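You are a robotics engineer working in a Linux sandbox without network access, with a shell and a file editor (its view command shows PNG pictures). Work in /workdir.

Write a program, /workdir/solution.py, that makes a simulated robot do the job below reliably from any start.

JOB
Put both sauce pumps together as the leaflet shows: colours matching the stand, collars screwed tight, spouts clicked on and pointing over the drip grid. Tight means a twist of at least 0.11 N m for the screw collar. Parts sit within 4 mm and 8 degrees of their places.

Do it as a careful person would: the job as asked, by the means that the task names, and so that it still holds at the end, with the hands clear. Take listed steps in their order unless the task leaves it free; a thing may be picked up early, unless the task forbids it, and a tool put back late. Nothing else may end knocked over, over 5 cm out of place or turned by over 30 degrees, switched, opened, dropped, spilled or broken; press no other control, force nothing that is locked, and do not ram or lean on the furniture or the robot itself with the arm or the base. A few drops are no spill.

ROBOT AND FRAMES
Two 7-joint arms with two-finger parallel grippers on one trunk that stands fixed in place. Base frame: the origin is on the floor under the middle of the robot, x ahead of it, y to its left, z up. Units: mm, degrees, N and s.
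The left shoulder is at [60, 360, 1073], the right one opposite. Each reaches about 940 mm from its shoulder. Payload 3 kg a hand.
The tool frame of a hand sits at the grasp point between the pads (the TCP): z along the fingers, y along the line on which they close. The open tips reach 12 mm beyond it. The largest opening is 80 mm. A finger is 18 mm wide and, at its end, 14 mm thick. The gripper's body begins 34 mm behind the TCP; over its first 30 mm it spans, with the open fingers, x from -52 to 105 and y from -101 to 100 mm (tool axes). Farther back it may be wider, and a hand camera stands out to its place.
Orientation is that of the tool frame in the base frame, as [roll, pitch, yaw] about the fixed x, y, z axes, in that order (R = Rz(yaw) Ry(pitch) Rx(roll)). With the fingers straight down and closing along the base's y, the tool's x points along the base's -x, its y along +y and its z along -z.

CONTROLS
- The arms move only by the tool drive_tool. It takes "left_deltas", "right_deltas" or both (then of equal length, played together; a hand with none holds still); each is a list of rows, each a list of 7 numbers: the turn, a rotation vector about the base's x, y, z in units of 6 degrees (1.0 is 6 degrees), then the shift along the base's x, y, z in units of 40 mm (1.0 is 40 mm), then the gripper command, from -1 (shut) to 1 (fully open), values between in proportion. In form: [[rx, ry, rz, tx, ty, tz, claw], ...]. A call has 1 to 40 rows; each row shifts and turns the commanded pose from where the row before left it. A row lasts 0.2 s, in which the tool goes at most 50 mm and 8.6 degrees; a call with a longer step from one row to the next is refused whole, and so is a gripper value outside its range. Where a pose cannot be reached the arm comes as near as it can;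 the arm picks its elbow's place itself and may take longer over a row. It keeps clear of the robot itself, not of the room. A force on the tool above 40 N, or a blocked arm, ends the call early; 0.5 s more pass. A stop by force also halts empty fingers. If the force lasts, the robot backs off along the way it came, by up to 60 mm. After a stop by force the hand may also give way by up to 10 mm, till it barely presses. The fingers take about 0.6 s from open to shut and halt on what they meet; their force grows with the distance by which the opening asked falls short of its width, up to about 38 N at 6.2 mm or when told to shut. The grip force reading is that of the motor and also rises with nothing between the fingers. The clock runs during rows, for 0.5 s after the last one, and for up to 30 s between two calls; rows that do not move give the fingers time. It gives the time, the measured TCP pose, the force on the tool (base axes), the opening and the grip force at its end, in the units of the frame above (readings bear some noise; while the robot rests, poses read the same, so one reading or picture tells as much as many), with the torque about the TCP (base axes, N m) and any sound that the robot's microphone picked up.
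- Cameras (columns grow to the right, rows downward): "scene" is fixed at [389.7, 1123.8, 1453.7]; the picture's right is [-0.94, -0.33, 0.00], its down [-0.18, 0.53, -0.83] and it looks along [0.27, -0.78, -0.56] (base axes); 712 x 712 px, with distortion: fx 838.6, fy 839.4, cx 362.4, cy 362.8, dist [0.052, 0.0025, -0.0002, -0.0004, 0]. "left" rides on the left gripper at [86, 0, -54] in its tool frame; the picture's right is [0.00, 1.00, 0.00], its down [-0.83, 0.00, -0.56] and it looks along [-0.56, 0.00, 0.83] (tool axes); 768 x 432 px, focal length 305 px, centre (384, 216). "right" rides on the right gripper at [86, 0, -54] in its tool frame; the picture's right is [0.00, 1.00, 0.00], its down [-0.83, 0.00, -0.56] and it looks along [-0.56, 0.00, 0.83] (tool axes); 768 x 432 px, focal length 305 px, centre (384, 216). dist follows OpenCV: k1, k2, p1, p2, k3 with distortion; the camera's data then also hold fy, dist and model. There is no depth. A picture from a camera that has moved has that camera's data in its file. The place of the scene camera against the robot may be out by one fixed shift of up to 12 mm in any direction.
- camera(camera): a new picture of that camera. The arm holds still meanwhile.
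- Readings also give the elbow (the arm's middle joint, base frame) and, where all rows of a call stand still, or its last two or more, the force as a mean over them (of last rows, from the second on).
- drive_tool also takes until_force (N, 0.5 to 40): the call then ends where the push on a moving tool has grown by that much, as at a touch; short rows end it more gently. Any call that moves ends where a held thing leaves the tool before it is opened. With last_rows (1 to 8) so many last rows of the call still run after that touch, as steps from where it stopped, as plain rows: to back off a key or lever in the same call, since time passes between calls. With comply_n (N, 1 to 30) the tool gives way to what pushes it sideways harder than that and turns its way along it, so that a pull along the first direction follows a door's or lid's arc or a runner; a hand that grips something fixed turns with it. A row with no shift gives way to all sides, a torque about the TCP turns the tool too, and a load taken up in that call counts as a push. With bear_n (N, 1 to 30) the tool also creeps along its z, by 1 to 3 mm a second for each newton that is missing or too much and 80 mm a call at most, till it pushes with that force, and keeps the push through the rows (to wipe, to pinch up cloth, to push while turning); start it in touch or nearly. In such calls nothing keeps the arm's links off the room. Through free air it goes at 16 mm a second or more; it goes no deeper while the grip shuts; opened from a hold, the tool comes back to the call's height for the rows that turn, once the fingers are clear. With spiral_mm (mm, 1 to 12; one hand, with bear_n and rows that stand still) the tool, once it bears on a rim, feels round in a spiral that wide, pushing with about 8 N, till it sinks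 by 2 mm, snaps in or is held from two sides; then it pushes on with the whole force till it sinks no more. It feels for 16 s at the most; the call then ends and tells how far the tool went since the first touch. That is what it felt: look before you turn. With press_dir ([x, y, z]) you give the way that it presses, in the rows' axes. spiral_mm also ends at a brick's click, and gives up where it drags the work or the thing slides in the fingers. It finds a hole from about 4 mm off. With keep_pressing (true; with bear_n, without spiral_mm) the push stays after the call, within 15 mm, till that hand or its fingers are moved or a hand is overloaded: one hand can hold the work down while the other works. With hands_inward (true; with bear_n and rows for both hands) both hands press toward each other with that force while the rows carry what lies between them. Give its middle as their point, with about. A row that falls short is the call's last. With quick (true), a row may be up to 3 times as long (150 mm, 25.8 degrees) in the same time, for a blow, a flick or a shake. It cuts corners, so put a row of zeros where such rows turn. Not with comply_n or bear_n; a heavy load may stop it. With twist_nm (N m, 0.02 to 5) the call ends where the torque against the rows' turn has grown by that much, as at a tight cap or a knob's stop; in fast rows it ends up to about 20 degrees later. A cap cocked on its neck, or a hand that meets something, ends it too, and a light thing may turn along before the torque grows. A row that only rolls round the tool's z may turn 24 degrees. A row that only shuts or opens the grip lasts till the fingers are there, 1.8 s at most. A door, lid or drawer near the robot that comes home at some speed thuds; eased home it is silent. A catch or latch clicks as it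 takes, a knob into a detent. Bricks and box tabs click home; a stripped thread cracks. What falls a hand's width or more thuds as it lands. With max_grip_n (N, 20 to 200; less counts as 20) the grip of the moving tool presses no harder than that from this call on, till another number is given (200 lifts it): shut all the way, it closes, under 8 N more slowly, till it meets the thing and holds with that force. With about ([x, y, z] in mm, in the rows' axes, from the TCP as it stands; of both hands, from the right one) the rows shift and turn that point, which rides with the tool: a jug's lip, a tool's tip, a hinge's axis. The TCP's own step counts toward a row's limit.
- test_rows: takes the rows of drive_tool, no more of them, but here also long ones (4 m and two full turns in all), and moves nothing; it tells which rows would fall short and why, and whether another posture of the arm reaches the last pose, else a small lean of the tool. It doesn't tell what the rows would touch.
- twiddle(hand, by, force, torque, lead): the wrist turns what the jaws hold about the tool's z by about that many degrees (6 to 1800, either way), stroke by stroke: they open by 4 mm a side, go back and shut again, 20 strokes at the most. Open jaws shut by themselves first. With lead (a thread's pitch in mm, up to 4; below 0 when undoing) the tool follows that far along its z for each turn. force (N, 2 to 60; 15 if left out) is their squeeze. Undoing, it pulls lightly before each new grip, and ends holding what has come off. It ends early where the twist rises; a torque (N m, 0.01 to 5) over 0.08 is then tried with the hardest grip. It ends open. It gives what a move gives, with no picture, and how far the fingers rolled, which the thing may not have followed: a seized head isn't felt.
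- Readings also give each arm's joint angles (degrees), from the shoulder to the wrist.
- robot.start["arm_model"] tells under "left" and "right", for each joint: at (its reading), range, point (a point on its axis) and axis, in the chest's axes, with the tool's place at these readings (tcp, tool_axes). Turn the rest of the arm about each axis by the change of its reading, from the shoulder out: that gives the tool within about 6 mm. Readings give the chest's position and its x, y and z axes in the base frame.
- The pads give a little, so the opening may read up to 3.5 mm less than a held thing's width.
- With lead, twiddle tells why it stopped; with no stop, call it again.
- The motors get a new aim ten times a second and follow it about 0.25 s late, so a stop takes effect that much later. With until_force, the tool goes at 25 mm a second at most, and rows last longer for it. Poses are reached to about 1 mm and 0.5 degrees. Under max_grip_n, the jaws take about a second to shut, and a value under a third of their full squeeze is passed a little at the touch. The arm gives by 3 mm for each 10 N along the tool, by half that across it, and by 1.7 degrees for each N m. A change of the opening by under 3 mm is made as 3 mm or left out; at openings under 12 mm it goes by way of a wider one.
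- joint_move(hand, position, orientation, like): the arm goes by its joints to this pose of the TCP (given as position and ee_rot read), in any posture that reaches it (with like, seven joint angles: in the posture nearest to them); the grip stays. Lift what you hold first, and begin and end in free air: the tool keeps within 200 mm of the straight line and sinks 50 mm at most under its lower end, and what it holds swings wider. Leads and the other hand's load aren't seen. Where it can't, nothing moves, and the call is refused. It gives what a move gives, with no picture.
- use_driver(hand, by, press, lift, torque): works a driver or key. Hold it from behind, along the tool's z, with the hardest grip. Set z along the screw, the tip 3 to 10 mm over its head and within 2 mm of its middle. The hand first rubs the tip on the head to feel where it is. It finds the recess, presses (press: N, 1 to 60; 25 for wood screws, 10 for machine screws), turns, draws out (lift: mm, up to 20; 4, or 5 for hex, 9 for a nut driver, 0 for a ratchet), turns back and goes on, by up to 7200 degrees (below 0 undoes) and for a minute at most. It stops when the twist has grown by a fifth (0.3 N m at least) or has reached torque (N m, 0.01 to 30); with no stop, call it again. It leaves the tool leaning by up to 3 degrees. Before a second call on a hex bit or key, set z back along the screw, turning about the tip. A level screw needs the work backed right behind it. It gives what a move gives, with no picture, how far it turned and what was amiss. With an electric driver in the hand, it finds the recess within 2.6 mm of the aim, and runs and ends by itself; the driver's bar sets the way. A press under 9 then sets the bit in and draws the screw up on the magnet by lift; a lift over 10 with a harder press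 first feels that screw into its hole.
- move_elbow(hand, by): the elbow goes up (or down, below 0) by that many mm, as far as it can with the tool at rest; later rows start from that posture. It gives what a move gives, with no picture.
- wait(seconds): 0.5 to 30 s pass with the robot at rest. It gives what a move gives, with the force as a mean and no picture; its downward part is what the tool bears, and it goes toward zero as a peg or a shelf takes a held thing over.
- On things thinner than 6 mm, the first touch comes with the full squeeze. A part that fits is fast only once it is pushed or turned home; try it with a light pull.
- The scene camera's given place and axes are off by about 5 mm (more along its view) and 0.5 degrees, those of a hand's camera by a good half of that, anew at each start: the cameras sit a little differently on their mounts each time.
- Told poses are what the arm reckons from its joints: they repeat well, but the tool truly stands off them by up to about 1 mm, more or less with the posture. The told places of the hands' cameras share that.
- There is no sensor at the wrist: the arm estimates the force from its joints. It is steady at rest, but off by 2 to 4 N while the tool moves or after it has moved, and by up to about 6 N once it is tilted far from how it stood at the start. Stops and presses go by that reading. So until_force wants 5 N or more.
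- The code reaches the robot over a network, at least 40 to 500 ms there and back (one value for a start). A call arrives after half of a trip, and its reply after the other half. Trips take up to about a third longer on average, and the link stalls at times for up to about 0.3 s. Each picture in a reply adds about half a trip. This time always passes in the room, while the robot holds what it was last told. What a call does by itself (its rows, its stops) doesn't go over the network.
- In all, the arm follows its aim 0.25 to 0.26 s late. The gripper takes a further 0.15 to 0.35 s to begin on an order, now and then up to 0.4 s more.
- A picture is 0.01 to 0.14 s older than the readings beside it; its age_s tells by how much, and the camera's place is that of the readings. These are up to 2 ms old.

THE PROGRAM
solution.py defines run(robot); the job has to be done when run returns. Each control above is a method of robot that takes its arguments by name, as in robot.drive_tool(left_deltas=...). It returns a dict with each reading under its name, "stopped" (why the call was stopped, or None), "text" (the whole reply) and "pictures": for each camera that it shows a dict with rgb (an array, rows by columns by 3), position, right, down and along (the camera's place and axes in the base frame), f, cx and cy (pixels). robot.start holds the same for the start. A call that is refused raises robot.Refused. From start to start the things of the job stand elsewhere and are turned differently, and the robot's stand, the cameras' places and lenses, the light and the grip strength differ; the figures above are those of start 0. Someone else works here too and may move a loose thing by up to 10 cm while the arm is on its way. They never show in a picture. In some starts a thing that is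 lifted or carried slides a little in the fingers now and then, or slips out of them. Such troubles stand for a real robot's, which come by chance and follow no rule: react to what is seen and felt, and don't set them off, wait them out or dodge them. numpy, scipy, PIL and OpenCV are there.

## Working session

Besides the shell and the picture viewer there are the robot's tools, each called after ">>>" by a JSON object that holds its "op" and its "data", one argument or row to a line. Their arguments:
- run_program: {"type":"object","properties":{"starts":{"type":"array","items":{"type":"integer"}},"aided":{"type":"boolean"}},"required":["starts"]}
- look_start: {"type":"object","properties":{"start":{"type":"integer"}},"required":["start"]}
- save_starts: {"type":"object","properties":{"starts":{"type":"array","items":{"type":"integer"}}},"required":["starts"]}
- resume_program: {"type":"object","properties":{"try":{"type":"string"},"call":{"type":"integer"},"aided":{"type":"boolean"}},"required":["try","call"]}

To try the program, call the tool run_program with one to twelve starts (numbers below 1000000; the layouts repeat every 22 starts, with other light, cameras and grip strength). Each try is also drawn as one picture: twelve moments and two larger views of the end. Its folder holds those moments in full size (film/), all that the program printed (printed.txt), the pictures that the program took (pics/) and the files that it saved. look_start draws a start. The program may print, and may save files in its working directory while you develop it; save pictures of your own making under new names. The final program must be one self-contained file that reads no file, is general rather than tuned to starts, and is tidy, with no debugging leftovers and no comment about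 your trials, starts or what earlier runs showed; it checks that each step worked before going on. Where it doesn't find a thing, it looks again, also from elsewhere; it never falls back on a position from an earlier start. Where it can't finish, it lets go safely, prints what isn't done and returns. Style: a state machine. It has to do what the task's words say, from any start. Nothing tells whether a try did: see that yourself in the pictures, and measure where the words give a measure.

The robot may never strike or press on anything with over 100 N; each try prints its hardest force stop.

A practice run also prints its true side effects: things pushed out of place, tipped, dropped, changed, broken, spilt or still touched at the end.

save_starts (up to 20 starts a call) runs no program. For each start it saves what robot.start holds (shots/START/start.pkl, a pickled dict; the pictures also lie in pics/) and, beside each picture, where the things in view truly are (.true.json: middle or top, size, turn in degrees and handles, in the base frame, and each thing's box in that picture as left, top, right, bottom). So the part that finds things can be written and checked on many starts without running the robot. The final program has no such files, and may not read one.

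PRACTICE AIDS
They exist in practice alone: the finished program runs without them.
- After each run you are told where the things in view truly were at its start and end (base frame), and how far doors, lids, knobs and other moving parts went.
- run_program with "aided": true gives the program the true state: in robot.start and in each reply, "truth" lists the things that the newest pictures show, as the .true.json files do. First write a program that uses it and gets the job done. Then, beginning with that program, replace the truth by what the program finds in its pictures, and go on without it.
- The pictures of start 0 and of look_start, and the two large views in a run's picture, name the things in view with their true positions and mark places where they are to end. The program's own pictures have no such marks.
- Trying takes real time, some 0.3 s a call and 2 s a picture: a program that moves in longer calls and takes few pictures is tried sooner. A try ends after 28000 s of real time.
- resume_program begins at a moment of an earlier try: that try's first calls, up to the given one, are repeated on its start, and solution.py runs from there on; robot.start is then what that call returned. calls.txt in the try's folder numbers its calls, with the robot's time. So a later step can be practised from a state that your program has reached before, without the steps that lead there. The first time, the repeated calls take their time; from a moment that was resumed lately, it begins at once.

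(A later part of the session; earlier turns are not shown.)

```bash
cd /workdir && cat src/e_views.py src/f_finding.py
```

```text
# --------------------------------------------------------------------------
# Pictures, and fitting the things' outlines to them
# --------------------------------------------------------------------------

UNKNOWN, WOOD, TEAL, ORANGE, GREEN, DARK, GREY, LIGHT = range(8)
WOOD_COLOUR, TEAL_COLOUR = np.array([(150, 94, 48), (85, 102, 97)])


def hues(pixels):
    r, g, b = np.moveaxis(pixels + np.float32(4), -1, 0)
    return np.log(r / g), np.log(g / b), g


def classify(rgb):
    """Names each pixel's colour, after balancing the picture on the table and the mats."""
    smooth = cv2.GaussianBlur(rgb.astype(np.float32), (0, 0), 0.8)
    sample = smooth[::4, ::4].reshape(-1, 3)
    red, yellow, level = hues(sample)
    wood = (np.abs(red - 0.47) < 0.12) & (np.abs(yellow - 0.63) < 0.15) & (level > 60)
    teal = (np.abs(red + 0.17) < 0.1) & (np.abs(yellow - 0.05) < 0.1) & (level > 60)
    gains = np.vstack([WOOD_COLOUR / sample[wood], TEAL_COLOUR / sample[teal], np.ones((100, 3))])
    red, yellow, level = hues(smooth * np.median(gains, 0).astype(np.float32))
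    return np.select([(yellow > 0.9) & (red > 0.3) & (level > 22),
                      (red < 0.1) & (yellow - red > 0.5) & (yellow > 0.25) & (level > 25),
                      (red < -0.1) & (level > 75) | (red < -0.15) & (level > 20),
                      level < 42, (red > 0.37) & (yellow > 0.42), level > 122],
                     [ORANGE, GREEN, TEAL, DARK, WOOD, LIGHT], GREY).astype(np.uint8)


def finger_corners(gap):
    """The corners of the convex pieces of both fingers, in the tool's frame."""
    pieces = ([(9.5, 0, 9.5), (9.5, 10, 9.5), (9.5, 0, -9), (11, 16, -9)],
              [(9.5, 5, -8), (11, 16, -8), (12, 12, -36), (12, 30, -26), (12, 30, -36)])
    return [np.array([(front * x, side * (gap / 2 + y), z) for x, y, z in piece for front in (1, -1)])
            for piece in pieces for side in (1, -1)]


class Correction:
    """An error of a camera's told pose, in the camera's own frame."""

    def __init__(self, spread):
        self.pose = Pose()
        self.spread = np.array(spread, float)


class View:
    def __init__(self, picture, mount, camera_in_tool, gap):
        self.told = camera_pose(picture)
        self.tool = self.told @ camera_in_tool.inverse()
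        self.mount, self.gap = mount, gap
        self.drift = Correction([0.5, 0.5, 0.5, 0.05, 0.05, 0.05])
        self.focus = picture["f"]
        self.centre = np.array([picture["cx"], picture["cy"]]) - 0.5
        self.tones = (1000 * cv2.GaussianBlur(np.sqrt(picture["rgb"] + np.float32(4)), (0, 0), 0.7)).astype(np.uint16)
        self.colours = classify(picture["rgb"])
        self.mask_fingers(5)

    @property
    def camera(self):
        return self.told @ self.mount.pose @ self.drift.pose

    def mask_fingers(self, margin):
        self.blind = self.silhouette([self.tool(piece) for piece in finger_corners(self.gap)], margin)
        self.blind[:4] = self.blind[-4:] = self.blind[:, :4] = self.blind[:, -4:] = True

    def pixels(self, local):
        return self.centre + self.focus * local[..., :2] / np.maximum(local[..., 2:], 1)

    def projection(self):
        lens = np.array([(self.focus, 0, self.centre[0]), (0, self.focus, self.centre[1]), (0, 0, 1)])
        back = self.camera.inverse()
        return lens @ np.column_stack([back.R, back.p])

    def project(self, points):
        matrix = self.projection().astype(np.float32)
        scaled = points @ matrix[:, :3].T + matrix[:, 3]
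        return scaled[..., :2] / np.maximum(scaled[..., 2:], 1e-3)

    @staticmethod
    def read(image, pixels):
        column, row = (np.clip(pixels[..., i] + 0.5, 0, image.shape[1 - i] - 1).astype(np.int32) for i in (0, 1))
        return image[row, column]

    def silhouette(self, pieces, margin=0):
        """The pixels covered by convex pieces, each given by its corners."""
        mask = np.zeros(self.colours.shape, np.uint8)
        camera = self.camera
        for piece in pieces:
            local = camera.local(piece)
            front, back = local[local[:, 2] >= 10], local[local[:, 2] < 10, None]
            cuts = front + (back - front) * (front[:, 2:] - 10) / (front[:, 2:] - back[..., 2:])
            if len(front):
                corners = self.pixels(np.vstack([front, cuts.reshape(-1, 3)]))
                cv2.fillConvexPoly(mask, cv2.convexHull(np.rint(4 * corners).astype(np.int32)), 1, shift=2)
        disc = cv2.getStructuringElement(cv2.MORPH_ELLIPSE, (2 * abs(margin) + 1,) * 2)
        return (cv2.dilate if margin >= 0 else cv2.erode)(mask, disc) > 0

    def visible(self, points, others):
        camera = self.camera
        local = camera.local(points)
        seen = (local[:, 2] > 25) & ~self.read(self.blind, self.pixels(local))
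        for other in others:
            if seen.any():
                seen[seen] = ~other.shape.hides(other.pose.local(camera.p), other.pose.local(points[seen]), -0.7)
        return seen

    def find_edges(self, pixels, normals, width):
        """How far along each normal the likeliest edge lies, and its strength."""
        steps = np.arange(-width - 1, width + 1.01, 0.5)
        across_edge = pixels[:, None] + steps[:, None] * normals[:, None]
        along_edge = normals[:, None, ::-1] * (1, -1)
        profiles = sum(cv2.remap(self.tones, (across_edge + k * along_edge).astype(np.float32), None,
                                 cv2.INTER_CUBIC, borderMode=cv2.BORDER_REPLICATE) / 3000.0 for k in (-1.5, 0, 1.5))
        slope = np.linalg.norm(profiles[:, 2:] - profiles[:, :-2], axis=2)
        before, here, after = slope[:, :-2], slope[:, 1:-1], slope[:, 2:]
        steps = steps[2:-2]
        merit = ((here >= before) & (here > after)) * np.minimum(here, 1) * np.exp(-0.5 * (steps / (0.6 * width)) ** 2)
        best = np.arange(len(pixels)), merit.argmax(1)
        curvature = np.minimum(before[best] - 2 * here[best] + after[best], -1e-6)
        offsets = steps[best[1]] + np.clip(0.25 * (before[best] - after[best]) / curvature, -0.5, 0.5)
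        return offsets, here[best] * (merit[best] > 0)

    def match(self, thing, others, width):
        """The thing's visible outline: points, their gradients, pixel offsets to the edges found, weights."""
        camera = self.camera
        middle = camera.local(thing.middle)
        if np.linalg.norm(middle) > 520 + thing.shape.radius / 2 or middle[2] < -thing.shape.radius:
            return None
        samples = thing.shape.outline(thing.pose.local(camera.p))
        points = thing.pose(samples[:, :3])
        seen = self.visible(points, [other for other in others if other is not thing])
        if seen.sum() < 6:
            return None
        local = camera.local(points[seen])
        pixels = self.pixels(local)
        tangents = unit(self.pixels(local + 0.1 * samples[seen, 3:] @ thing.pose.R.T @ camera.R) - pixels)
        normals = tangents[:, ::-1] * (-1, 1)
        offsets, strengths = self.find_edges(pixels, normals, width)
        depth = local[:, 2:]
        gradients = self.focus / depth * np.hstack([normals, -(normals * local[:, :2]).sum(1, keepdims=True) / depth])
        return local, gradients, offsets, np.clip((strengths - 0.1) / 0.4, 0, 1)


def camera_pose(picture):
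    axes = np.stack([picture[name] for name in ("right", "down", "along")], 1)
    return Pose(picture["position"], Rotation.from_matrix(axes).as_matrix())


def nudge(step):
    """The pose of a shift (mm) and a rotation vector (degrees)."""
    return Pose(step[:3], Rotation.from_rotvec(step[3:], degrees=True).as_matrix())


class Freedom:
    """Things that may move as one in a fit, with the spreads of their shift and turn in the given frame."""

    def __init__(self, things, spread, frame=None):
        self.things = things
        self.spread = np.array(spread, float)
        self.frame = frame or Pose(things[0].middle)

    def move(self, step):
        motion = self.frame @ nudge(step) @ self.frame.inverse()
        for thing in self.things:
            thing.pose = motion @ thing.pose


def fit(freedoms, views, others, widths=(5, 3, 2), corrections=()):
    """Moves the things, and corrects the cameras, till the outlines lie on the pictures' edges."""
    unknowns = list(freedoms) + list(corrections)
    columns = {unknown: np.arange(6) + 6 * i for i, unknown in enumerate(unknowns)}
    stiffness = np.concatenate([unknown.spread for unknown in unknowns]) ** -2.0
    total = np.zeros(len(stiffness))
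    for width in widths:
        blocks = []
        for view, freedom in itertools.product(views, freedoms):
            camera = freedom.frame.inverse() @ view.camera
            for found in filter(None, (view.match(thing, others, width) for thing in freedom.things)):
                local, gradients, offsets, weights = found
                pull = gradients @ camera.R.T
                rows = [pull, np.radians(np.cross(camera(local), pull))]
                used = [columns[freedom]]
                for correction in (c for c in (view.mount, view.drift) if c in columns):
                    rows += [-gradients, -np.radians(np.cross(local, gradients))]
                    used.append(columns[correction])
                blocks.append((np.hstack(rows), np.concatenate(used), offsets, weights))
        step = np.zeros(len(stiffness))
        for softness in np.geomspace(width, max(width / 4, 0.5), 4):
            system, right = np.diag(stiffness), -stiffness * total
            for rows, used, offsets, weights in blocks:
                trust = 0.5 * weights / (1 + ((offsets - rows @ step[used]) / softness) ** 2)
                system[np.ix_(used, used)] += rows.T * trust @ rows
                right[used] += rows.T @ (trust * offsets)
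            step = np.linalg.solve(system, right)
        total += step
        for freedom in freedoms:
            freedom.move(step[columns[freedom]])
        for correction in corrections:
            correction.pose = correction.pose @ nudge(step[columns[correction]])


def edge_support(thing, views, others, blur=1):
    """The share of the thing's visible outline that lies on an edge (None if it is out of sight)."""
    found = list(filter(None, (view.match(thing, others, 1 + 2 * blur) for view in views)))
    if not found:
        return None
    hits = np.concatenate([weights * np.exp(-0.5 * (offsets / blur) ** 2) for _, _, offsets, weights in found])
    return float(hits.sum() / (len(hits) + 8))


def best_fit(shape, poses, spread, pivot, views, others):
    """The best supported thing after fitting the likeliest of many poses; pivot lies in the shape's frame."""
    trials = sorted((Thing(shape, pose) for pose in poses), key=lambda each: edge_support(each, views, others, 2) or 0)
    for trial in trials[-4:]:
        fit([Freedom([trial], spread, trial.pose @ pivot)], views, others, (5, 4, 3, 2, 2))
        trial.support = edge_support(trial, views, others) or 0
    return max(trials[-4:], key=Thing.merit)


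# --------------------------------------------------------------------------
# Finding things by their colours
# --------------------------------------------------------------------------

RANDOM = np.random.default_rng(0)
GOOD_SUPPORT, POOR_LIKENESS = 0.78, 0.15
LEVEL = (8, 8, 0.01, 0.001, 0.001, 4)


def paint(wood=-1.0, teal=-1.0, orange=-0.7, green=-0.7, dark=-0.3, grey=-0.3, light=-0.3):
    """How much each colour speaks for a thing."""
    return np.array([0, wood, teal, orange, green, dark, grey, light], np.float32)


CHROME = paint(wood=-0.6, teal=-0.6, dark=0.7, grey=0.8, light=1.6)
STEEL = paint(dark=0.6, grey=1, light=0.6)
WHITE = paint(grey=0.4, light=1, dark=-0.6)
BLACK = paint(dark=1, grey=0.6, orange=0, light=0)
YELLOW = paint(orange=1, grey=0, light=0, dark=0)


def outline_probes(shape, count, where):
    """Random points of the shape's possible outlines, and the outward directions there."""
    eyes = 500 * unit(RANDOM.normal(size=(8, 3)))
    points = np.vstack([solid.edges(shape.step) for solid in shape.outlined]
                       + [solid.limbs(eye, shape.step) for solid in shape.outlined for eye in eyes])[:, :3]
    points = points[(shape.distance(points) > -0.5) & (where(*points.T) if where else True)]
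    points = RANDOM.permutation(points)[:count]
    slopes = [shape.distance(points + 2 * axis) - shape.distance(points - 2 * axis) for axis in np.eye(3)]
    return points, unit(np.transpose(slopes))


def resting_rotations(count, loose):
    """Random rotations: upright ones and, for a loose thing, also leaning, lying and tumbled ones."""
    angles = RANDOM.uniform(-180, 180, (count, 3))
    tilts = [np.zeros(count), RANDOM.normal(0, 15, count), RANDOM.normal(82, 10, count), angles[:, 1]]
    angles[:, 1] = np.choose(RANDOM.choice(4, count, p=(0.15, 0.2, 0.45, 0.2)) * loose, tilts)
    return Rotation.from_euler("zyz", angles, degrees=True).as_matrix()


class Look:
    """Probe points in and around a shape, each with a vote for every colour seen there."""

    def __init__(self, shape, patches, rim, levels, count=60, loose=True):
        self.shape, self.levels, self.loose = shape, levels, loose
        self.votes = patches[0][0]
        groups = []
        for colours, weight, where in patches:
            points, outward = outline_probes(shape, count, where)
            groups += [(points - rim * outward, colours, weight),
                       (points + rim * outward, -np.clip(colours, 0, 1), 0.6 * weight)]
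        self.bulk = groups[0][0].mean(0)
        self.probes = np.vstack([points for points, _, _ in groups]) - self.bulk
        self.table = np.vstack([np.tile(colours, (len(points), 1)) for points, colours, _ in groups])
        self.weights = np.concatenate([np.full(len(points), weight / len(points)) for points, _, weight in groups])

    def likeness(self, places, rotations, pictures):
        """How well each pose of the bulk agrees with the pictures (pairs of a view and its open colours)."""
        points = placed(self.probes, places, rotations).astype(np.float32)
        total, count = np.zeros(points.shape[:2]), np.full(points.shape[:2], 0.5)
        for view, colours in pictures:
            seen = view.read(colours, view.project(points))
            total += self.table[np.arange(len(self.table)), seen]
            count += seen != UNKNOWN
        return (total / count) @ self.weights


class Thing:
    def __init__(self, shape, pose):
        self.shape, self.pose = shape, pose
        self.support = self.likeness = 0.0

    def merit(self):
        return self.support + 0.5 * self.likeness

    @property
    def middle(self):
        return self.pose(self.shape.middle)

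    def pieces(self):
        return [self.pose(solid.corners) for solid in self.shape.solids]


class Relief:
    """The height of what lies on the table, as a map seen from above."""
    CORNER, SIZE, CELL = np.array([300, -900]), (550, 1000), 2

    def __init__(self, things, under=None):
        self.heights = np.full(self.SIZE, TABLE, np.float32) if under is None else under.heights.copy()
        for thing in things:
            for solid in thing.shape.solids:
                self.add(thing.pose, solid)

    def cells(self, points):
        return np.clip(np.rint((points[..., :2] - self.CORNER) / self.CELL), 0, np.array(self.SIZE) - 1).astype(int)

    def add(self, pose, solid):
        cells = self.cells(pose(solid.corners))
        window = tuple(slice(low, high + 1) for low, high in zip(cells.min(0), cells.max(0)))
        normals = solid.normals @ pose.R.T
        places = np.moveaxis(np.mgrid[window], 0, -1) * self.CELL + self.CORNER - pose.p[:2]
        rise = np.where(np.abs(normals[:, 2]) < 1e-4, 1e-4, normals[:, 2])
        levels = pose.p[2] + (solid.offsets - places @ normals[:, :2].T) / rise
        top, bottom = levels[..., rise > 0].min(-1), levels[..., rise < 0].max(-1)
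        np.maximum(self.heights[window], np.where(top > bottom, top, 0), out=self.heights[window], casting="unsafe")

    def widened(self, margin):
        wide, cells = Relief([], self), round(margin / self.CELL)
        for form, passes in ((cv2.MORPH_RECT, cells // 2), (cv2.MORPH_CROSS, cells - cells // 2)):
            wide.heights = cv2.dilate(wide.heights, cv2.getStructuringElement(form, (3, 3)), iterations=passes)
        return wide

    def under(self, points):
        cells = self.cells(points)
        return self.heights[cells[..., 0], cells[..., 1]]

    def clearance(self, points):
        """How far each set of points lies above the relief at the least."""
        return (points[..., 2] - self.under(points)).min(-1)


def plan_view(pictures, votes, level, corner, size, cell):
    """The mean vote of the colours seen through each cell of a level plane."""
    total, count = np.full(size, -1.0), np.ones(size)
    grid = np.array([(0, cell, corner[0]), (cell, 0, corner[1]), (0, 0, level), (0, 0, 1)], float)
    rows, columns = np.ogrid[:size[0], :size[1]]
    for view, colours in pictures:
        mapping = view.projection() @ grid
        seen = cv2.warpPerspective(colours, mapping, size[::-1], flags=cv2.INTER_NEAREST | cv2.WARP_INVERSE_MAP)
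        seen[mapping[2, 0] * columns + mapping[2, 1] * rows + mapping[2, 2] < 20] = UNKNOWN
        total += votes[seen]
        count += seen != UNKNOWN
    return total / count


def likely_places(look, pictures, low, high, count):
    """The places within the bounds where the most of the thing's colour gathers."""
    cell = 2 if look.shape.radius < 50 else 4
    size = tuple(int(n) for n in (high - low) / cell)
    width = np.ptp(look.shape.corners, axis=0)[:2].min() / cell
    votes = np.max([ndimage.gaussian_filter(plan_view(pictures, look.votes, level, low, size, cell), width / 3)
                    for level in look.levels], 0)
    peaks = np.argwhere((votes == ndimage.maximum_filter(votes, int(width + 20 / cell))) & (votes > -0.4))
    return low + cell * peaks[np.argsort(-votes[tuple(peaks.T)])[:count]]


def ball_blob(pictures, middle):
    """Where near the given middle a ball mirrors the room (its rim mirrors the ground), and how plainly."""
    cell, half, reach = 0.5, 48, 16
    votes = plan_view(pictures, paint(wood=-0.4, dark=0.7, grey=1, light=1), middle[2] + 1.4,
                      middle[:2] - half * cell, (2 * half + 1,) * 2, cell)
    blobs = ndimage.gaussian_filter(votes, 4 / cell) - ndimage.gaussian_filter(votes, 8 / cell)
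    blobs = blobs[half - reach:half + reach + 1, half - reach:half + reach + 1]
    offset = np.array(np.unravel_index(blobs.argmax(), blobs.shape)) - reach
    return middle + cell * np.append(offset, 0), blobs.max() * (np.abs(offset).max() < reach)


def climb(rate, places, rotations, shift, spread, climbers=8, rounds=18):
    """Improves the best of many poses by random steps of shrinking size."""
    merits = rate(places, rotations)
    best = np.argsort(-merits)[:climbers]
    places, rotations, merits = places[best], rotations[best], merits[best]
    for size in np.geomspace(1, 0.2, rounds):
        steps = size * RANDOM.normal(size=(16 * climbers, 6)) * (RANDOM.random((16 * climbers, 6)) < 0.6)
        turned = Rotation.from_rotvec(steps[:, 3:] * spread, degrees=True).as_matrix() @ np.tile(rotations, (16, 1, 1))
        moved = np.tile(places, (16, 1)) + steps[:, :3] * shift
        tried = rate(moved, turned)
        best = tried.reshape(16, -1).argmax(0) * climbers + np.arange(climbers)
        better = tried[best] > merits
        places[better], rotations[better], merits[better] = (v[best][better] for v in (moved, turned, tried))
    order = np.argsort(-merits)
    return places[order], rotations[order], merits[order]


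def poses_near(look, place, pictures, ground):
    """The distinct poses, resting on the ground near the place, that agree best with the colours."""
    shape, loose = look.shape, look.loose
    corners = shape.corners - look.bulk

    def height(places, rotations):
        return ground.clearance(placed(corners, places, rotations))

    def rate(places, rotations):
        return (look.likeness(places, rotations, pictures)
                - 0.01 * np.maximum(np.abs(height(places, rotations)) - 3, 0))

    rotations = resting_rotations(700, loose)
    places = np.append(place, 0) + RANDOM.normal(0, 0.2 * shape.radius, (len(rotations), 3))
    places[:, 2] -= height(places, rotations)
    found = climb(rate, places, rotations, (0.08 * shape.radius + 1) * np.array([1, 1, loose]),
                  np.array([9, 9, 14] if loose else [0, 0, 6]))
    poses = []
    for place, rotation, merit in zip(*found):
        pose = Pose(place - rotation @ look.bulk, rotation)
        if merit > found[2][0] - 0.2 and all(mismatch(shape, pose, other) > 3 for other in poses):
            poses.append(pose)
    return poses[:4]


def mismatch(shape, pose, other):
    """How far a shape at one pose stands out of itself at another."""
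    return shape.distance(other.local(pose(shape.corners))).max()


def open_colours(views, explained, table=None):
    """Pairs of a view and its colours, without the fingers, the explained things and what lies off the table."""
    pictures = []
    for view in views:
        closed = view.blind | view.silhouette([piece for thing in explained for piece in thing.pieces()], 3)
        if table is not None:
            closed |= ~view.silhouette([table], -3)
        pictures.append((view, np.where(closed, UNKNOWN, view.colours).astype(np.uint8)))
    return pictures


def nearest_pictures(pictures, point, count=9):
    ranges = [np.linalg.norm(view.camera.p - point) + 1000 * view.read(view.blind, view.project(point))
              for view, _ in pictures]
    return [pictures[i] for i in np.argsort(ranges)[:count] if ranges[i] < 900]


def likeness_of(look, pose, pictures):
    return float(look.likeness(pose(look.bulk)[None], pose.R[None], pictures)[0])


def twins(look, thing, pictures):
    """The likeliest of the poses that differ from the thing's by quarter turns, and the upright one."""
    bulk, rotation = thing.pose(look.bulk), thing.pose.R
    if not look.loose:
        return [thing.pose.turned(turn(Z, 180), thing.middle)]
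    rotations = rotation @ Rotation.create_group("O").as_matrix()
    likeness = look.likeness(np.tile(bulk, (len(rotations), 1)), rotations, pictures)
    chosen = [*rotations[np.argsort(-likeness)[:5]], align(thing.pose.axis + 1e-3 * X, Z) @ rotation]
    return [Pose(bulk - rotation @ look.bulk, rotation) for rotation in chosen]


def recognise(look, place, pictures, known, ground):
    """The thing near the place whose colours and outline agree best with the pictures."""
    pictures = nearest_pictures(pictures, np.append(place, MAT + 20))
    views = [view for view, _ in pictures]
    spread = np.array([5, 5, 3, 8, 8, 8] if look.loose else LEVEL)
    widths = (9, 6, 4, 3, 2) if look.shape.radius > 50 else (5, 3, 2, 2)

    def fitted(pose):
        thing = Thing(look.shape, pose)
        fit([Freedom([thing], spread)], views, known, widths)
        thing.support = edge_support(thing, views, known) or 0
        thing.likeness = likeness_of(look, thing.pose, pictures)
        return thing

    poses = poses_near(look, place, pictures, ground)
    best = max(map(fitted, poses), key=Thing.merit)
    if best.support < GOOD_SUPPORT and best.likeness > POOR_LIKENESS:
        best = max(best, *map(fitted, twins(look, best, pictures)), key=Thing.merit)
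    for _ in range(6 * look.loose):
        if best.support > GOOD_SUPPORT or best.likeness < POOR_LIKENESS:
            break
        shaken = Pose(best.middle) @ nudge(RANDOM.normal(size=6) * np.minimum(spread, (3, 3, 2, 8, 8, 8)))
        best = max(best, fitted(shaken @ Pose(-best.middle) @ best.pose), key=Thing.merit)
    return best


def recognise_ball(look, place, pictures, known, ground):
    """The ball near the place, on whichever of the levels around it agrees best with the pictures."""
    pictures = nearest_pictures(pictures, np.append(place, MAT))
    balls = []
    for level in np.unique(np.rint(ground.under(np.append(place, 0) + circle(0 * Z, Z, 6, 4)[:, :3]))):
        middle, _ = ball_blob(pictures, np.append(place, level) + BALL.middle)
        balls.append(Thing(BALL, Pose(middle - BALL.middle)))
        balls[-1].support = edge_support(balls[-1], [view for view, _ in pictures], known) or 0
        balls[-1].likeness = likeness_of(look, balls[-1].pose, pictures)
    return max(balls, key=Thing.merit)


def largest_patch(pictures, votes, threshold, bridge):
    """The convex outline of the largest patch of the given colours at the table's height."""
    low, cell = np.array([400, -700]), 4
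    mask = ndimage.binary_opening(plan_view(pictures, votes, TABLE, low, (250, 450), cell) > threshold, iterations=3)
    patches, _ = ndimage.label(ndimage.binary_dilation(mask, iterations=bridge // cell))
    cells = np.argwhere(mask & (patches == np.bincount(patches[mask], minlength=1).argmax()))
    if not len(cells):
        return None
    hull = low + cell * cv2.approxPolyDP(cv2.convexHull(cells.astype(np.int32)), 1.5, True)[:, 0]
    return np.column_stack([hull, np.full(len(hull), TABLE)])


def find_table(pictures):
    return largest_patch(pictures, paint(wood=1, teal=1, dark=-1, grey=-1, light=-1), 0.15, 32)


def find_leaflet(pictures):
    """The leaflet's lower edge is the long side of the white patch that faces the robot."""
    outline = largest_patch(pictures, paint(light=1, grey=1, dark=0, orange=0), 0.3, 4)
    if outline is None:
        return None
    sides = np.roll(outline, -1, 0) - outline
    front = np.argmin(sides[:, 1])
    pose = Pose(outline[front] + sides[front] / 2, turn(Z, heading(sides[front])))
    leaflet = Thing(LEAFLET, pose @ Pose(-LEAFLET.corners[:, 1].min() * Y))
    fit([Freedom([leaflet], LEVEL)], [view for view, _ in pictures], [], (12, 8, 5, 3))
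    return leaflet


def find_rack(pictures, look, place):
    """The rack at the place: either of the mirror images, any way round."""
    pictures = nearest_pictures(pictures, np.append(place, MAT))
    views = [view for view, _ in pictures]
    pose = poses_near(look, place, pictures, Relief([]))[0]
    racks = [Thing(shape, pose @ Pose(rotation=turn(Z, angle))) for shape in RACKS for angle in (0, 90, 180, 270)]
    for rack in racks:
        fit([Freedom([rack], LEVEL)], views, [], (12, 8, 5, 3))
        rack.support = edge_support(rack, views, []) or 0
    return max(racks, key=Thing.merit)
```

```bash
cd /workdir && cat src/g_kinds.py src/h_planning.py
```

```text
# --------------------------------------------------------------------------
# The gripper's bulk, and how each kind of part is held, rested and fitted
# --------------------------------------------------------------------------

WIDE_OPEN = 80.0
FINGER = np.array([(x, y, z) for x in (-9, 0, 9) for y, z in (
    (0, 12.4), (7, 12.4), (14, 12.4), (0, 2), (15, 2), (0, -9), (16, -9), (8, -20), (26, -20), (12, -32), (30, -30))])
PALM = np.vstack([grid((-20, -7, 7, 20), np.linspace(-102, 102, 13), [-34]),
                  grid(np.linspace(-20, 20, 9), [0], [-34]),
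                  grid((-32, 32), np.linspace(-102, 102, 13), (-50, -70, -92, -115)),
                  grid((-52, -40), (-16, 0, 16), (-44, -64, -84)),
                  grid((70, 90, 108), (-13, 0, 13), (-45, -65, -85)),
                  grid((-25, 25), (-92, -65, 65, 92), (-125, -160)),
                  *[circle(z * Z, Z, 46, 24)[:, :3] for z in (-130, -160, -190, -220)]])
LINK_UNDERSIDE = np.vstack([-60 * Z, circle(-48 * Z, Z, 35, 20)[:, :3]])


def finger_points(gaps):
    finger = FINGER + np.asarray(gaps, float)[..., None, None] / 2 * Y
    return np.concatenate([finger, finger * (1, -1, 1)], -2)


def tip_depth(tilt):
    """How far the fingertips reach under the TCP when the tool leans by so many degrees."""
    return 12.4 * abs(np.cos(np.radians(tilt))) + 9 * abs(np.sin(np.radians(tilt)))


Grip = collections.namedtuple("Grip", "pose width slack cost rough", defaults=[False])


def clear_of(shape, grip):
    return shape.distance(grip.pose(np.vstack([finger_points(grip.width + 4), PALM]))).min() > 0.6


def rough_grips(shape, pose):
    """Ways to close the fingers on a part as it lies, even askew. They serve only to bring it to a stopover."""
    filling = grid(*np.linspace(shape.corners.min(0), shape.corners.max(0), 24).T)
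    filling = filling[shape.distance(filling) < 0.5]
    filling, found = np.vstack([RANDOM.permutation(filling)[:3000], shape.edges[:, :3]]), []
    for yaw, tilt in grid(range(0, 360, 15), (-20, -10, 0, 15, 30, 45)):
        rotation = pose.R.T @ turn(Z, yaw) @ turn(Y, tilt) @ DOWN
        for core in np.vstack([solid.cores() for solid in shape.outlined]):
            x, y, z = ((filling - core) @ rotation).T
            between, ahead = y[(np.abs(x) < 10) & (z < 11)], y[(np.abs(x) < 4) & (np.abs(z) < 4)]
            if len(ahead) and np.ptp(between) < WIDE_OPEN - 7:
                place = core + rotation @ (0, (between.min() + between.max()) / 2, -2)
                cost = 1 + np.ptp(between) / 8 - np.ptp(ahead) / 8 + np.linalg.norm(core - filling.mean(0)) / 30
                found.append(Grip(Pose(place, rotation), np.ptp(between), 6.5, cost, True))
    return [grip for grip in found if clear_of(shape, grip)]


def grips(width, spins, tilts, spot, slack, cost=0.0, rolls=(0,)):
    """Grips that lean either way from a part's axis, and still hold if they are made higher by the slack.

    For each tilt, spot gives the TCP's offset from the axis toward the hand, and its height."""
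    found = []
    for spin, tilt, side, roll in itertools.product(spins, tilts, (1, -1), rolls):
        aside, height = spot(tilt)
        if side > 0 or tilt or aside:
            pose = Pose((side * aside, 0, height), turn(X, roll) @ turn(Y, side * tilt) @ DOWN)
            found.append(Grip(Pose(rotation=turn(Z, spin)) @ pose, width, slack, cost))
    return found


def rod_grips(width, spins, tilts, height, axis_height, cost):
    """Grips on a thin rod that lies on the table, with the fingertips just clear of the table."""
    return grips(width, spins, tilts, lambda tilt: (tip_depth(90 - tilt) + 0.6 - axis_height, height(tilt)),
                 min(axis_height - 3.5, 4), cost)


def ball_grips(offsets, tilts, cost, rolls):
    """Grips with the fingertips just clear of the table, as long as the ball's middle stays well inside the pads."""
    found = [grip for aside in offsets
             for grip in grips(14, [0], tilts, lambda tilt: (aside, 0.6 + tip_depth(tilt)), 0, cost, rolls)]
    found = [grip._replace(slack=min(9.3 - grip.pose.local(BALL.middle)[2], 3)) for grip in found]
    return [grip for grip in found if grip.slack > 0.3]


JAR_GRIPS = [grip for width, spin, half, cost in ((56, 90, 35, 0), (70, 0, 28, 0.4)) for grip in (
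    grips(width, [spin], (0, 10, 20, 30), lambda tilt: (0, 74), 6, cost)
    + grips(width, [spin], (30, 37, 45), lambda tilt: (0.35 * half, 78), 4, cost + 0.2)
    + grips(width, [spin], (37, 45, 52, 60, 68, 75, 82), lambda tilt: (half - 11, 80), 2, cost + 0.6)
    + grips(width, [spin], (52, 60, 68, 75, 82), lambda tilt: (half - 4, 81), 2, cost + 2))]
BARREL_GRIPS = (grips(26, range(0, 180, 10), range(0, 91, 15), lambda tilt: (0, 89.5 + tip_depth(tilt)), 4)
                + grips(26.4, (-20, -10, 0, 10, 20, 75, 90, 105), range(60, 136, 15), lambda tilt: (3, 46), 6, 0.2)
                + rod_grips(9, (-6, 0, 6, 90), (82, 90, 97, 105, 120, 135), lambda tilt: 15, 8.5, 1)
                + rod_grips(9, (-6, 0, 6, 90), (82, 90, 97, 105, 120, 135), lambda tilt: 6, 6.5, 1.5)
                + grips(70, [0], range(45, 136, 15), lambda tilt: (16, 83), 8, 1)
                + grips(56, [90], range(45, 136, 15), lambda tilt: (22, 83), 8, 1))
BALL_GRIPS = (ball_grips([0], (0, 10, 20, 30, 45), 0, [0]) + ball_grips([-5.5], (5, 12, 20), 1, (-4, 0, 4))
              + ball_grips([0, 5.5], (5, 12, 20, 30, 45), 1, (-4, 0, 4)))
SPRING_GRIPS = (grips(15.2, [0], (0, 10, 20, 30, 45), lambda tilt: (0, 17 + tip_depth(tilt)), 6)
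                + rod_grips(15.2, [0], (30, 45, 60, 75, 90), lambda tilt: 15 + tip_depth(tilt), 7.6, 0.3))
PLUNGER_GRIPS = (grips(9.7, [0], (0, 10, 20, 30, 45), lambda tilt: (0, 52), 10)
                 + rod_grips(9.7, [0], (45, 60, 75, 90), lambda tilt: 48, 5.8, 0.3)
                 + rod_grips(16.6, [0], (60, 75, 90, 105, 120, 135), lambda tilt: 8, 8.3, 0.5))
COLLAR_GRIPS = (grips(36.6, [0], (0, 7, 15, 30), lambda tilt: (0, 5 + tip_depth(tilt)), 5)
                + grips(36.6, [0], (15, 30, 45, 60), lambda tilt: (0, 1.5 + tip_depth(tilt)), 5, 0.3)
                + grips(36.6, [0], (120, 135, 150, 180), lambda tilt: (0, 17.2 - tip_depth(tilt)), 5, 0.3))
SPOUT_GRIPS = (grips(28, (-120, -105, -90, -75, -60, 60, 75, 90, 105, 120), (0, 10, 20, 30, 45),
                     lambda tilt: (0, 2 + tip_depth(tilt)), 10)
               + grips(28, (-9, 9, 171, 189), (40, 45, 52, 60), lambda tilt: (8, 3), 3, 1)
               + grips(28, (-9, 9, 171, 189), (120, 135), lambda tilt: (9, 0), 3, 1))


class Kind:
    """A kind of part. The heights over the table are those at which its foot meets the pump, is let go, and ends."""

    def __init__(self, name, look, ways, period, heights, rests, hidden=False, reversible=False):
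        self.name, self.look, self.shape, self.period = name, look, look.shape, period
        self.entry, self.release, self.home = heights
        self.rests, self.hidden = rests, hidden
        self.grips = [grip for grip in ways if clear_of(self.shape, grip)]
        self.symmetries = [Pose(rotation=turn(Z, angle)) for angle in range(0, 360, period or 5)]
        if reversible:
            self.symmetries += [pose.turned(turn(X, 180), self.shape.middle) for pose in self.symmetries]
        self.swivels = range(0, 360 if period == 360 else 1, 45)

    @property
    def step(self):
        return [self in step for step in LEAFLET_STEPS].index(True)


def jar_kind(name, colours):
    return Kind(name, Look(JAR, [(colours, 1, None)], 3.5, [MAT + 42], 80), JAR_GRIPS, 180, (50, 8, 8),
                [np.eye(3), turn(X, 90), turn(Y, 90)])


def spout_kind(name, colours):
    look = Look(SPOUT, [(colours, 0.6, lambda x, y, z: y > -14), (colours, 0.4, lambda x, y, z: y < -18)],
                2, [MAT, MAT + 8], 30)
    return Kind(name, look, SPOUT_GRIPS, 360, (167.5, 158.3, 157),
                [np.eye(3), turn(X, 9) @ turn(Y, 90), turn(X, 9) @ turn(Y, -90)])


JARS = jar_kind("sesame oil jar", YELLOW), jar_kind("soy sauce jar", BLACK)
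BARRELS = Kind("barrel", Look(BARREL, [(WHITE, 0.7, lambda x, y, z: z > 70), (WHITE, 0.3, lambda x, y, z: z < 70)],
                              2.5, [MAT + 24, MAT + 78], 40),
               BARREL_GRIPS, 180, (23.6, 20, 20), [turn(Y, 73.3), turn(X, 68.7)])
BALLS = Kind("ball", Look(BALL, [(CHROME, 1, None)], 2.5, [TABLE + 7, MAT + 7], 30),
             BALL_GRIPS, 0, (126.5, 126.5, 57), [np.eye(3)], hidden=True)
SPRINGS = Kind("spring", Look(SPRING, [(CHROME, 1, None)], 2, [MAT, MAT + 12]),
               SPRING_GRIPS, 0, (126, 112, 71), [np.eye(3), turn(Y, -90)], hidden=True, reversible=True)
PLUNGERS = Kind("plunger", Look(PLUNGER, [(paint(green=1, dark=0), 0.7, lambda x, y, z: z < 16),
                                          (CHROME, 0.3, lambda x, y, z: z > 18)], 2, [MAT, MAT + 8], 30),
                PLUNGER_GRIPS, 0, (126, 104.3, 104.3), [np.eye(3), turn(Y, -94.3)])
COLLARS = Kind("collar", Look(COLLAR, [(STEEL, 1, None)], 2.5, [MAT, MAT + 8]),
               COLLAR_GRIPS, 0, (167.5, 121.5, 112), [np.eye(3), turn(Y, -90)])
SPOUTS = spout_kind("sesame oil spout", YELLOW), spout_kind("soy sauce spout", BLACK)
LEAFLET_STEPS = [JARS, (BARRELS,) * 2, (BALLS,) * 2, (SPRINGS,) * 2, (PLUNGERS,) * 2, (COLLARS,) * 2, SPOUTS]
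SEARCH_ORDER = [*JARS, BARRELS, *SPOUTS, COLLARS, PLUNGERS, SPRINGS, BALLS]

RACK_LOOK = Look(RACKS[0], [(paint(teal=1, dark=0, grey=0, light=0, orange=0, green=0), 1, None)], 8, [MAT], 100, False)
STAND_LOOK = Look(STAND, [(STEEL, 0.85, lambda x, y, z: (z > 44) & (y > -18) | (y < -32)),
                          (YELLOW, 0.15, lambda x, y, z: (z > 47) & (y < -21) & (x < -12) & (x > -80))],
                  4, [TABLE + 48], 80, False)


# --------------------------------------------------------------------------
# Planning grips, stopovers and viewpoints
# --------------------------------------------------------------------------

CRUISE = TABLE + 125
STOPOVER_COST = 4.0
SPOUT_GRIP_HEIGHT = 15


class Setback(Exception):
    """A step did not work out and has to be tried again."""


class Refusal(Setback):
    """The robot refused an order, and nothing moved."""


class Surroundings:
    """What stands in the arms' way, as reliefs widened by several margins."""

    def __init__(self, things):
        relief = Relief(things)
        self.reliefs = {margin: relief.widened(margin) for margin in (0, 2, 6, 14, 30)}

    def room(self, points, places, rotations, margin):
        return self.reliefs[margin].clearance(placed(points, places, rotations))

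    def lift(self, places, rotations, gaps, slacks):
        """How far each tool pose must rise for the gripper to be clear, and where the slack leaves it no margin."""
        roomy, bare = (np.maximum(0.6 - self.room(finger_points(gaps), places, rotations, fingers),
                                  2 - self.room(PALM, places, rotations, palm)) for fingers, palm in ((2, 6), (0, 2)))
        return np.maximum(np.where(roomy > slacks, bare, roomy), 0), roomy > slacks

    def lifted(self, tool, gap, slack):
        (lift,), _ = self.lift(tool.p[None], tool.R[None], gap, slack)
        if lift > slack + 1:
            raise Setback("there is no room for the planned grip")
        return tool.shifted(lift * Z)

    def arm_room(self, hand, joints):
        elbow, wrist, hinge, _, _ = forward(hand, joints)
        links = [wrist + 35 * hinge, wrist - 35 * hinge] + [wrist + share * (elbow - wrist) for share in (0.2, 0.4)]
        return self.reliefs[30].clearance(np.concatenate([link[:, None] + LINK_UNDERSIDE for link in links], 1))

    def strain(self, hand, places, rotations, rise):
        """The strain of coming down on each tool pose from so far above (infinite if the arm can't)."""
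        low, strain = postures(hand, places, rotations)
        high, more = postures(hand, places + rise * Z, rotations)
        awkward = (np.abs(high - low).max(1) > 45) | (self.arm_room(hand, low) < 8)
        return np.where(awkward, np.inf, (strain + more) / 2)

    def path_room(self, hand, start, end, points):
        """The least clearance of the arm, and of points that ride on the tool, on a move by the joints."""
        joints = np.linspace(start, end, 25)
        _, _, _, places, rotations = forward(hand, joints)
        return min(self.room(points, places, rotations, 30).min(), self.arm_room(hand, joints).min())


def hover_rise(kind, pose):
    """How far above this pose a part travels."""
    return max(CRUISE - pose(kind.shape.corners)[:, 2].min(), kind.entry - kind.release + 50)


class Holds:
    """All ways to hold a part at one pose: each grip in each of its symmetric variants, by either hand."""

    def __init__(self, kind, ways, pose, surroundings, shunned=()):
        self.pose, self.variants = pose, len(kind.symmetries)
        upmost = Pose(rotation=turn(Z, 0 if kind.period else heading(Z @ pose.R)))
        turned = [pose @ upmost @ symmetry for symmetry in kind.symmetries]
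        spots, frames = np.array([way.pose.p for way in ways]), np.array([way.pose.R for way in ways])
        self.places = np.stack([each(spots) for each in turned], 1).reshape(-1, 3)
        self.rotations = np.stack([each.R @ frames for each in turned], 1).reshape(-1, 3, 3)
        self.openings, self.slacks = np.repeat([(way.width, way.slack) for way in ways], self.variants, 0).T * 1.0
        self.costs = np.full((len(HANDS), len(self.places)), np.inf)
        chosen = np.flatnonzero((np.abs(self.rotations[:, 2, 1]) < 0.52) & (self.rotations[:, 2, 2] < 0.05))
        for part in np.array_split(chosen, len(chosen) // 300 + 1):
            self.rate(part, surroundings, hover_rise(kind, pose))
        for hand, rotation in shunned:
            self.costs[HANDS.index(hand)] += 3 * (np.einsum("nij,ij->n", self.rotations, rotation) > 2.8)
        self.best = self.costs.reshape(len(HANDS), len(ways), -1).min(2)

    def rate(self, chosen, surroundings, rise):
        places, rotations, widths = self.places[chosen], self.rotations[chosen], self.openings[chosen]
        narrow, wide = widths + 7, np.minimum(widths + 15, WIDE_OPEN)
        lifts, cramped = surroundings.lift(places, rotations, narrow, self.slacks[chosen])
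        places = places + lifts[:, None] * Z
        tight = surroundings.room(finger_points(wide), places, rotations, 6) < 0.3
        self.openings[chosen] = np.where(tight, narrow, wide)
        costs = (tight + 10 * cramped + lifts / self.slacks[chosen]
                 + np.clip(1 - surroundings.room(PALM, places, rotations, 14) / 8, 0, 1)
                 + 10 * rotations[:, 2, 1] ** 2 + 0.6 * (1 + rotations[:, 2, 2]))
        free = lifts <= self.slacks[chosen]
        for row, hand in zip(self.costs, HANDS):
            row[chosen[free]] = costs[free] + 0.5 * surroundings.strain(hand, places[free], rotations[free], rise)

    def cost(self, hand):
        return self.best[HANDS.index(hand)].min()

    def choice(self, hand, way=0):
        """The tool's pose and the opening for the grip's best variant."""
        first = way * self.variants
        index = first + self.costs[HANDS.index(hand), first:first + self.variants].argmin()
        return Pose(self.places[index], self.rotations[index]), self.openings[index]


def stopovers(part, surroundings, table, rough):
    """Poses in which the part can rest on flat, free ground that both hands reach. A standing jar stays so."""
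    relief, shape, kind = surroundings.reliefs[0], part.shape, part.kind
    rests = kind.rests[:1] if kind in JARS and part.pose.axis[2] > 0.5 else kind.rests
    if rough and part.pose.axis[2] < -0.2:
        rests = rests + [part.pose.R]
    inside = cv2.fillConvexPoly(np.zeros(relief.SIZE, np.uint8), relief.cells(table)[:, ::-1].astype(np.int32), 1)
    room, inland = Relief([]), Relief([])
    inland.heights = relief.CELL * ndimage.distance_transform_edt(inside)
    room.heights = np.minimum(inland.heights - 24, relief.CELL * sum(
        ndimage.distance_transform_edt(np.abs(relief.heights - level) < 0.5) for level in (TABLE, MAT)))
    spots = grid(*(np.arange(table[:, i].min(), table[:, i].max(), 6) for i in (0, 1)), [0])
    reach = np.max([np.linalg.norm((spots - shoulder)[:, :2], axis=1) for shoulder in SHOULDERS.values()], 0)
    merits = (np.minimum(room.under(spots), shape.radius + 20) - 0.15 * np.maximum(reach - 700, 0)
              - 0.3 * np.maximum(130 - inland.under(spots), 0))
    merits[room.under(spots) < 15] = -np.inf
    outline = np.vstack([shape.corners, shape.edges[:, :3]]) - shape.middle
    outline = np.vstack([outline, outline / 2])
    poses = []
    for _ in range(8):
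        spot = spots[merits.argmax()]
        merits[np.linalg.norm(spots - spot, axis=1) < 45] = -np.inf
        for rest in rests:
            for yaw in range(0, (kind.period or 1) if rest[2, 2] == 1 else 360, 30):
                rotation = turn(Z, yaw) @ rest
                points = spot + outline @ rotation.T
                if room.under(points).min() > 6:
                    middle = spot + (relief.under(spot) - points[:, 2].min()) * Z
                    poses.append(Pose(middle - rotation @ shape.middle, rotation))
    return poses


Transfer = collections.namedtuple("Transfer", "cost part hand grip tool opening stopover")


def fitting_cost(grip):
    """Parts are best fitted with the tool upright and, if it leans, with the camera on top."""
    return np.inf if grip.rough else 2.5 * (1 + grip.pose.R[2, 2]) + max(-grip.pose.R[2, 0], 0)


def seatings(kind, ways, goal, surroundings, shunned=()):
    """The holds at the goal; a spout may also go on pointing elsewhere, at the cost of turning it afterwards."""
    found = [Holds(kind, ways, goal @ Pose(rotation=turn(Z, yaw)), surroundings, shunned) for yaw in kind.swivels]
    for holds in found[1:]:
        holds.best += STOPOVER_COST
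    return found


def best_rough_grips(part, surroundings, shunned):
    """For each lean and turn of the tool, the rough grip that is easiest to make."""
    ways = rough_grips(part.shape, part.pose)
    costs = np.minimum(Holds(part.kind, ways, part.pose, surroundings, shunned).best.min(0), 20)
    ranked = [ways[i] for i in np.argsort(-costs - [way.cost for way in ways])]
    return list({way.pose.R.tobytes(): way for way in ranked}.values())


def plan_transfer(part, ways, now, goal, later, table, shunned, fitting):
    """The first leg of the cheapest way to bring a part to its goal. Unless it is due for fitting, it stops over."""
    kind = part.kind
    own = np.array([grip.cost for grip in ways])
    start = Holds(kind, ways, part.pose, now, shunned)
    onward = np.min([holds.best for holds in seatings(kind, ways, goal, later)], 0)
    onward += [fitting_cost(grip) for grip in ways]
    options, stops = [onward + (0 if fitting else np.inf)], []
    if (start.best + own + options[0]).min() > STOPOVER_COST + 0.5 and np.isfinite(start.best.min()):
        stops = stopovers(part, later, table, ways[-1].rough)
    if stops:
        costs = np.array([Holds(kind, ways, stop, later).best for stop in stops])
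        for _ in range(3):
            through = costs + STOPOVER_COST + (costs + own + onward).min((1, 2))[:, None, None]
            onward = np.minimum(through.min(0), onward)
        options += list(through)
    totals = start.best + own + np.array(options)
    option, hand, way = np.unravel_index(totals.argmin(), totals.shape)
    return Transfer(totals.min(), part, HANDS[hand], ways[way], *start.choice(HANDS[hand], way),
                    ([None] + stops)[option])


def nearest_hand(point):
    return min(HANDS, key=lambda hand: np.linalg.norm(point - SHOULDERS[hand]))


def upright_tool(hand, place):
    """The reachable tool pose at the place that points down the most nearly."""
    outward = unit((place - SHOULDERS[hand]) * (1, 1, 0))
    for lean in range(15):
        tool = Pose(place, turn(np.cross(outward, Z), lean) @ turn(Z, heading(outward)) @ DOWN)
        if all(posture(hand, tool.shifted(4 * outward - back * tool.axis)) is not None for back in (0, 55)):
            return tool
    raise Setback("the pump stands out of reach")


def turning_grip(hand, spout, degrees):
    """The tool pose across a fitted spout's head from which the wrist can turn it by so many degrees."""
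    tool = upright_tool(hand, spout(SPOUT_GRIP_HEIGHT * Z))
    rolls = [wrap(heading(tool.R[:, 0]) - heading(spout.R[:, 0]) + side) for side in (90, -90)]
    return tool @ Pose(rotation=turn(Z, min(rolls, key=lambda roll: abs(roll - degrees / 2))))


def viewpoints(arm, target, distance, count, surroundings, overhead=False):
    """Tool poses from which the hand's camera sees the target from different sides, or from straight above."""
    spins, tilts = grid(range(0, 360, 15), (15, 25, 35) if overhead else (-10, 0, 10, 20, 30)).T
    rotations = turns(2, np.radians(spins)) @ turns(1, np.radians(tilts)) @ DOWN
    sights = -Z if overhead else rotations @ arm.camera_in_tool.axis
    places = target - distance * sights - rotations @ arm.camera_in_tool.p
    joints, costs = postures(arm.hand, places, rotations)
    costs[surroundings.room(np.vstack([finger_points(WIDE_OPEN), PALM]), places, rotations, 14) < 8] = np.inf
    costs += np.abs(joints - arm.joints).max(1) / 120 + (tilts / 25) ** 2 * (not overhead)
    poses = []
    while len(poses) < count and np.isfinite(costs.min()):
        best = costs.argmin()
        poses.append(Pose(places[best], rotations[best]))
        costs[np.abs(wrap(spins - spins[best])) < 70] = np.inf
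    return poses
```

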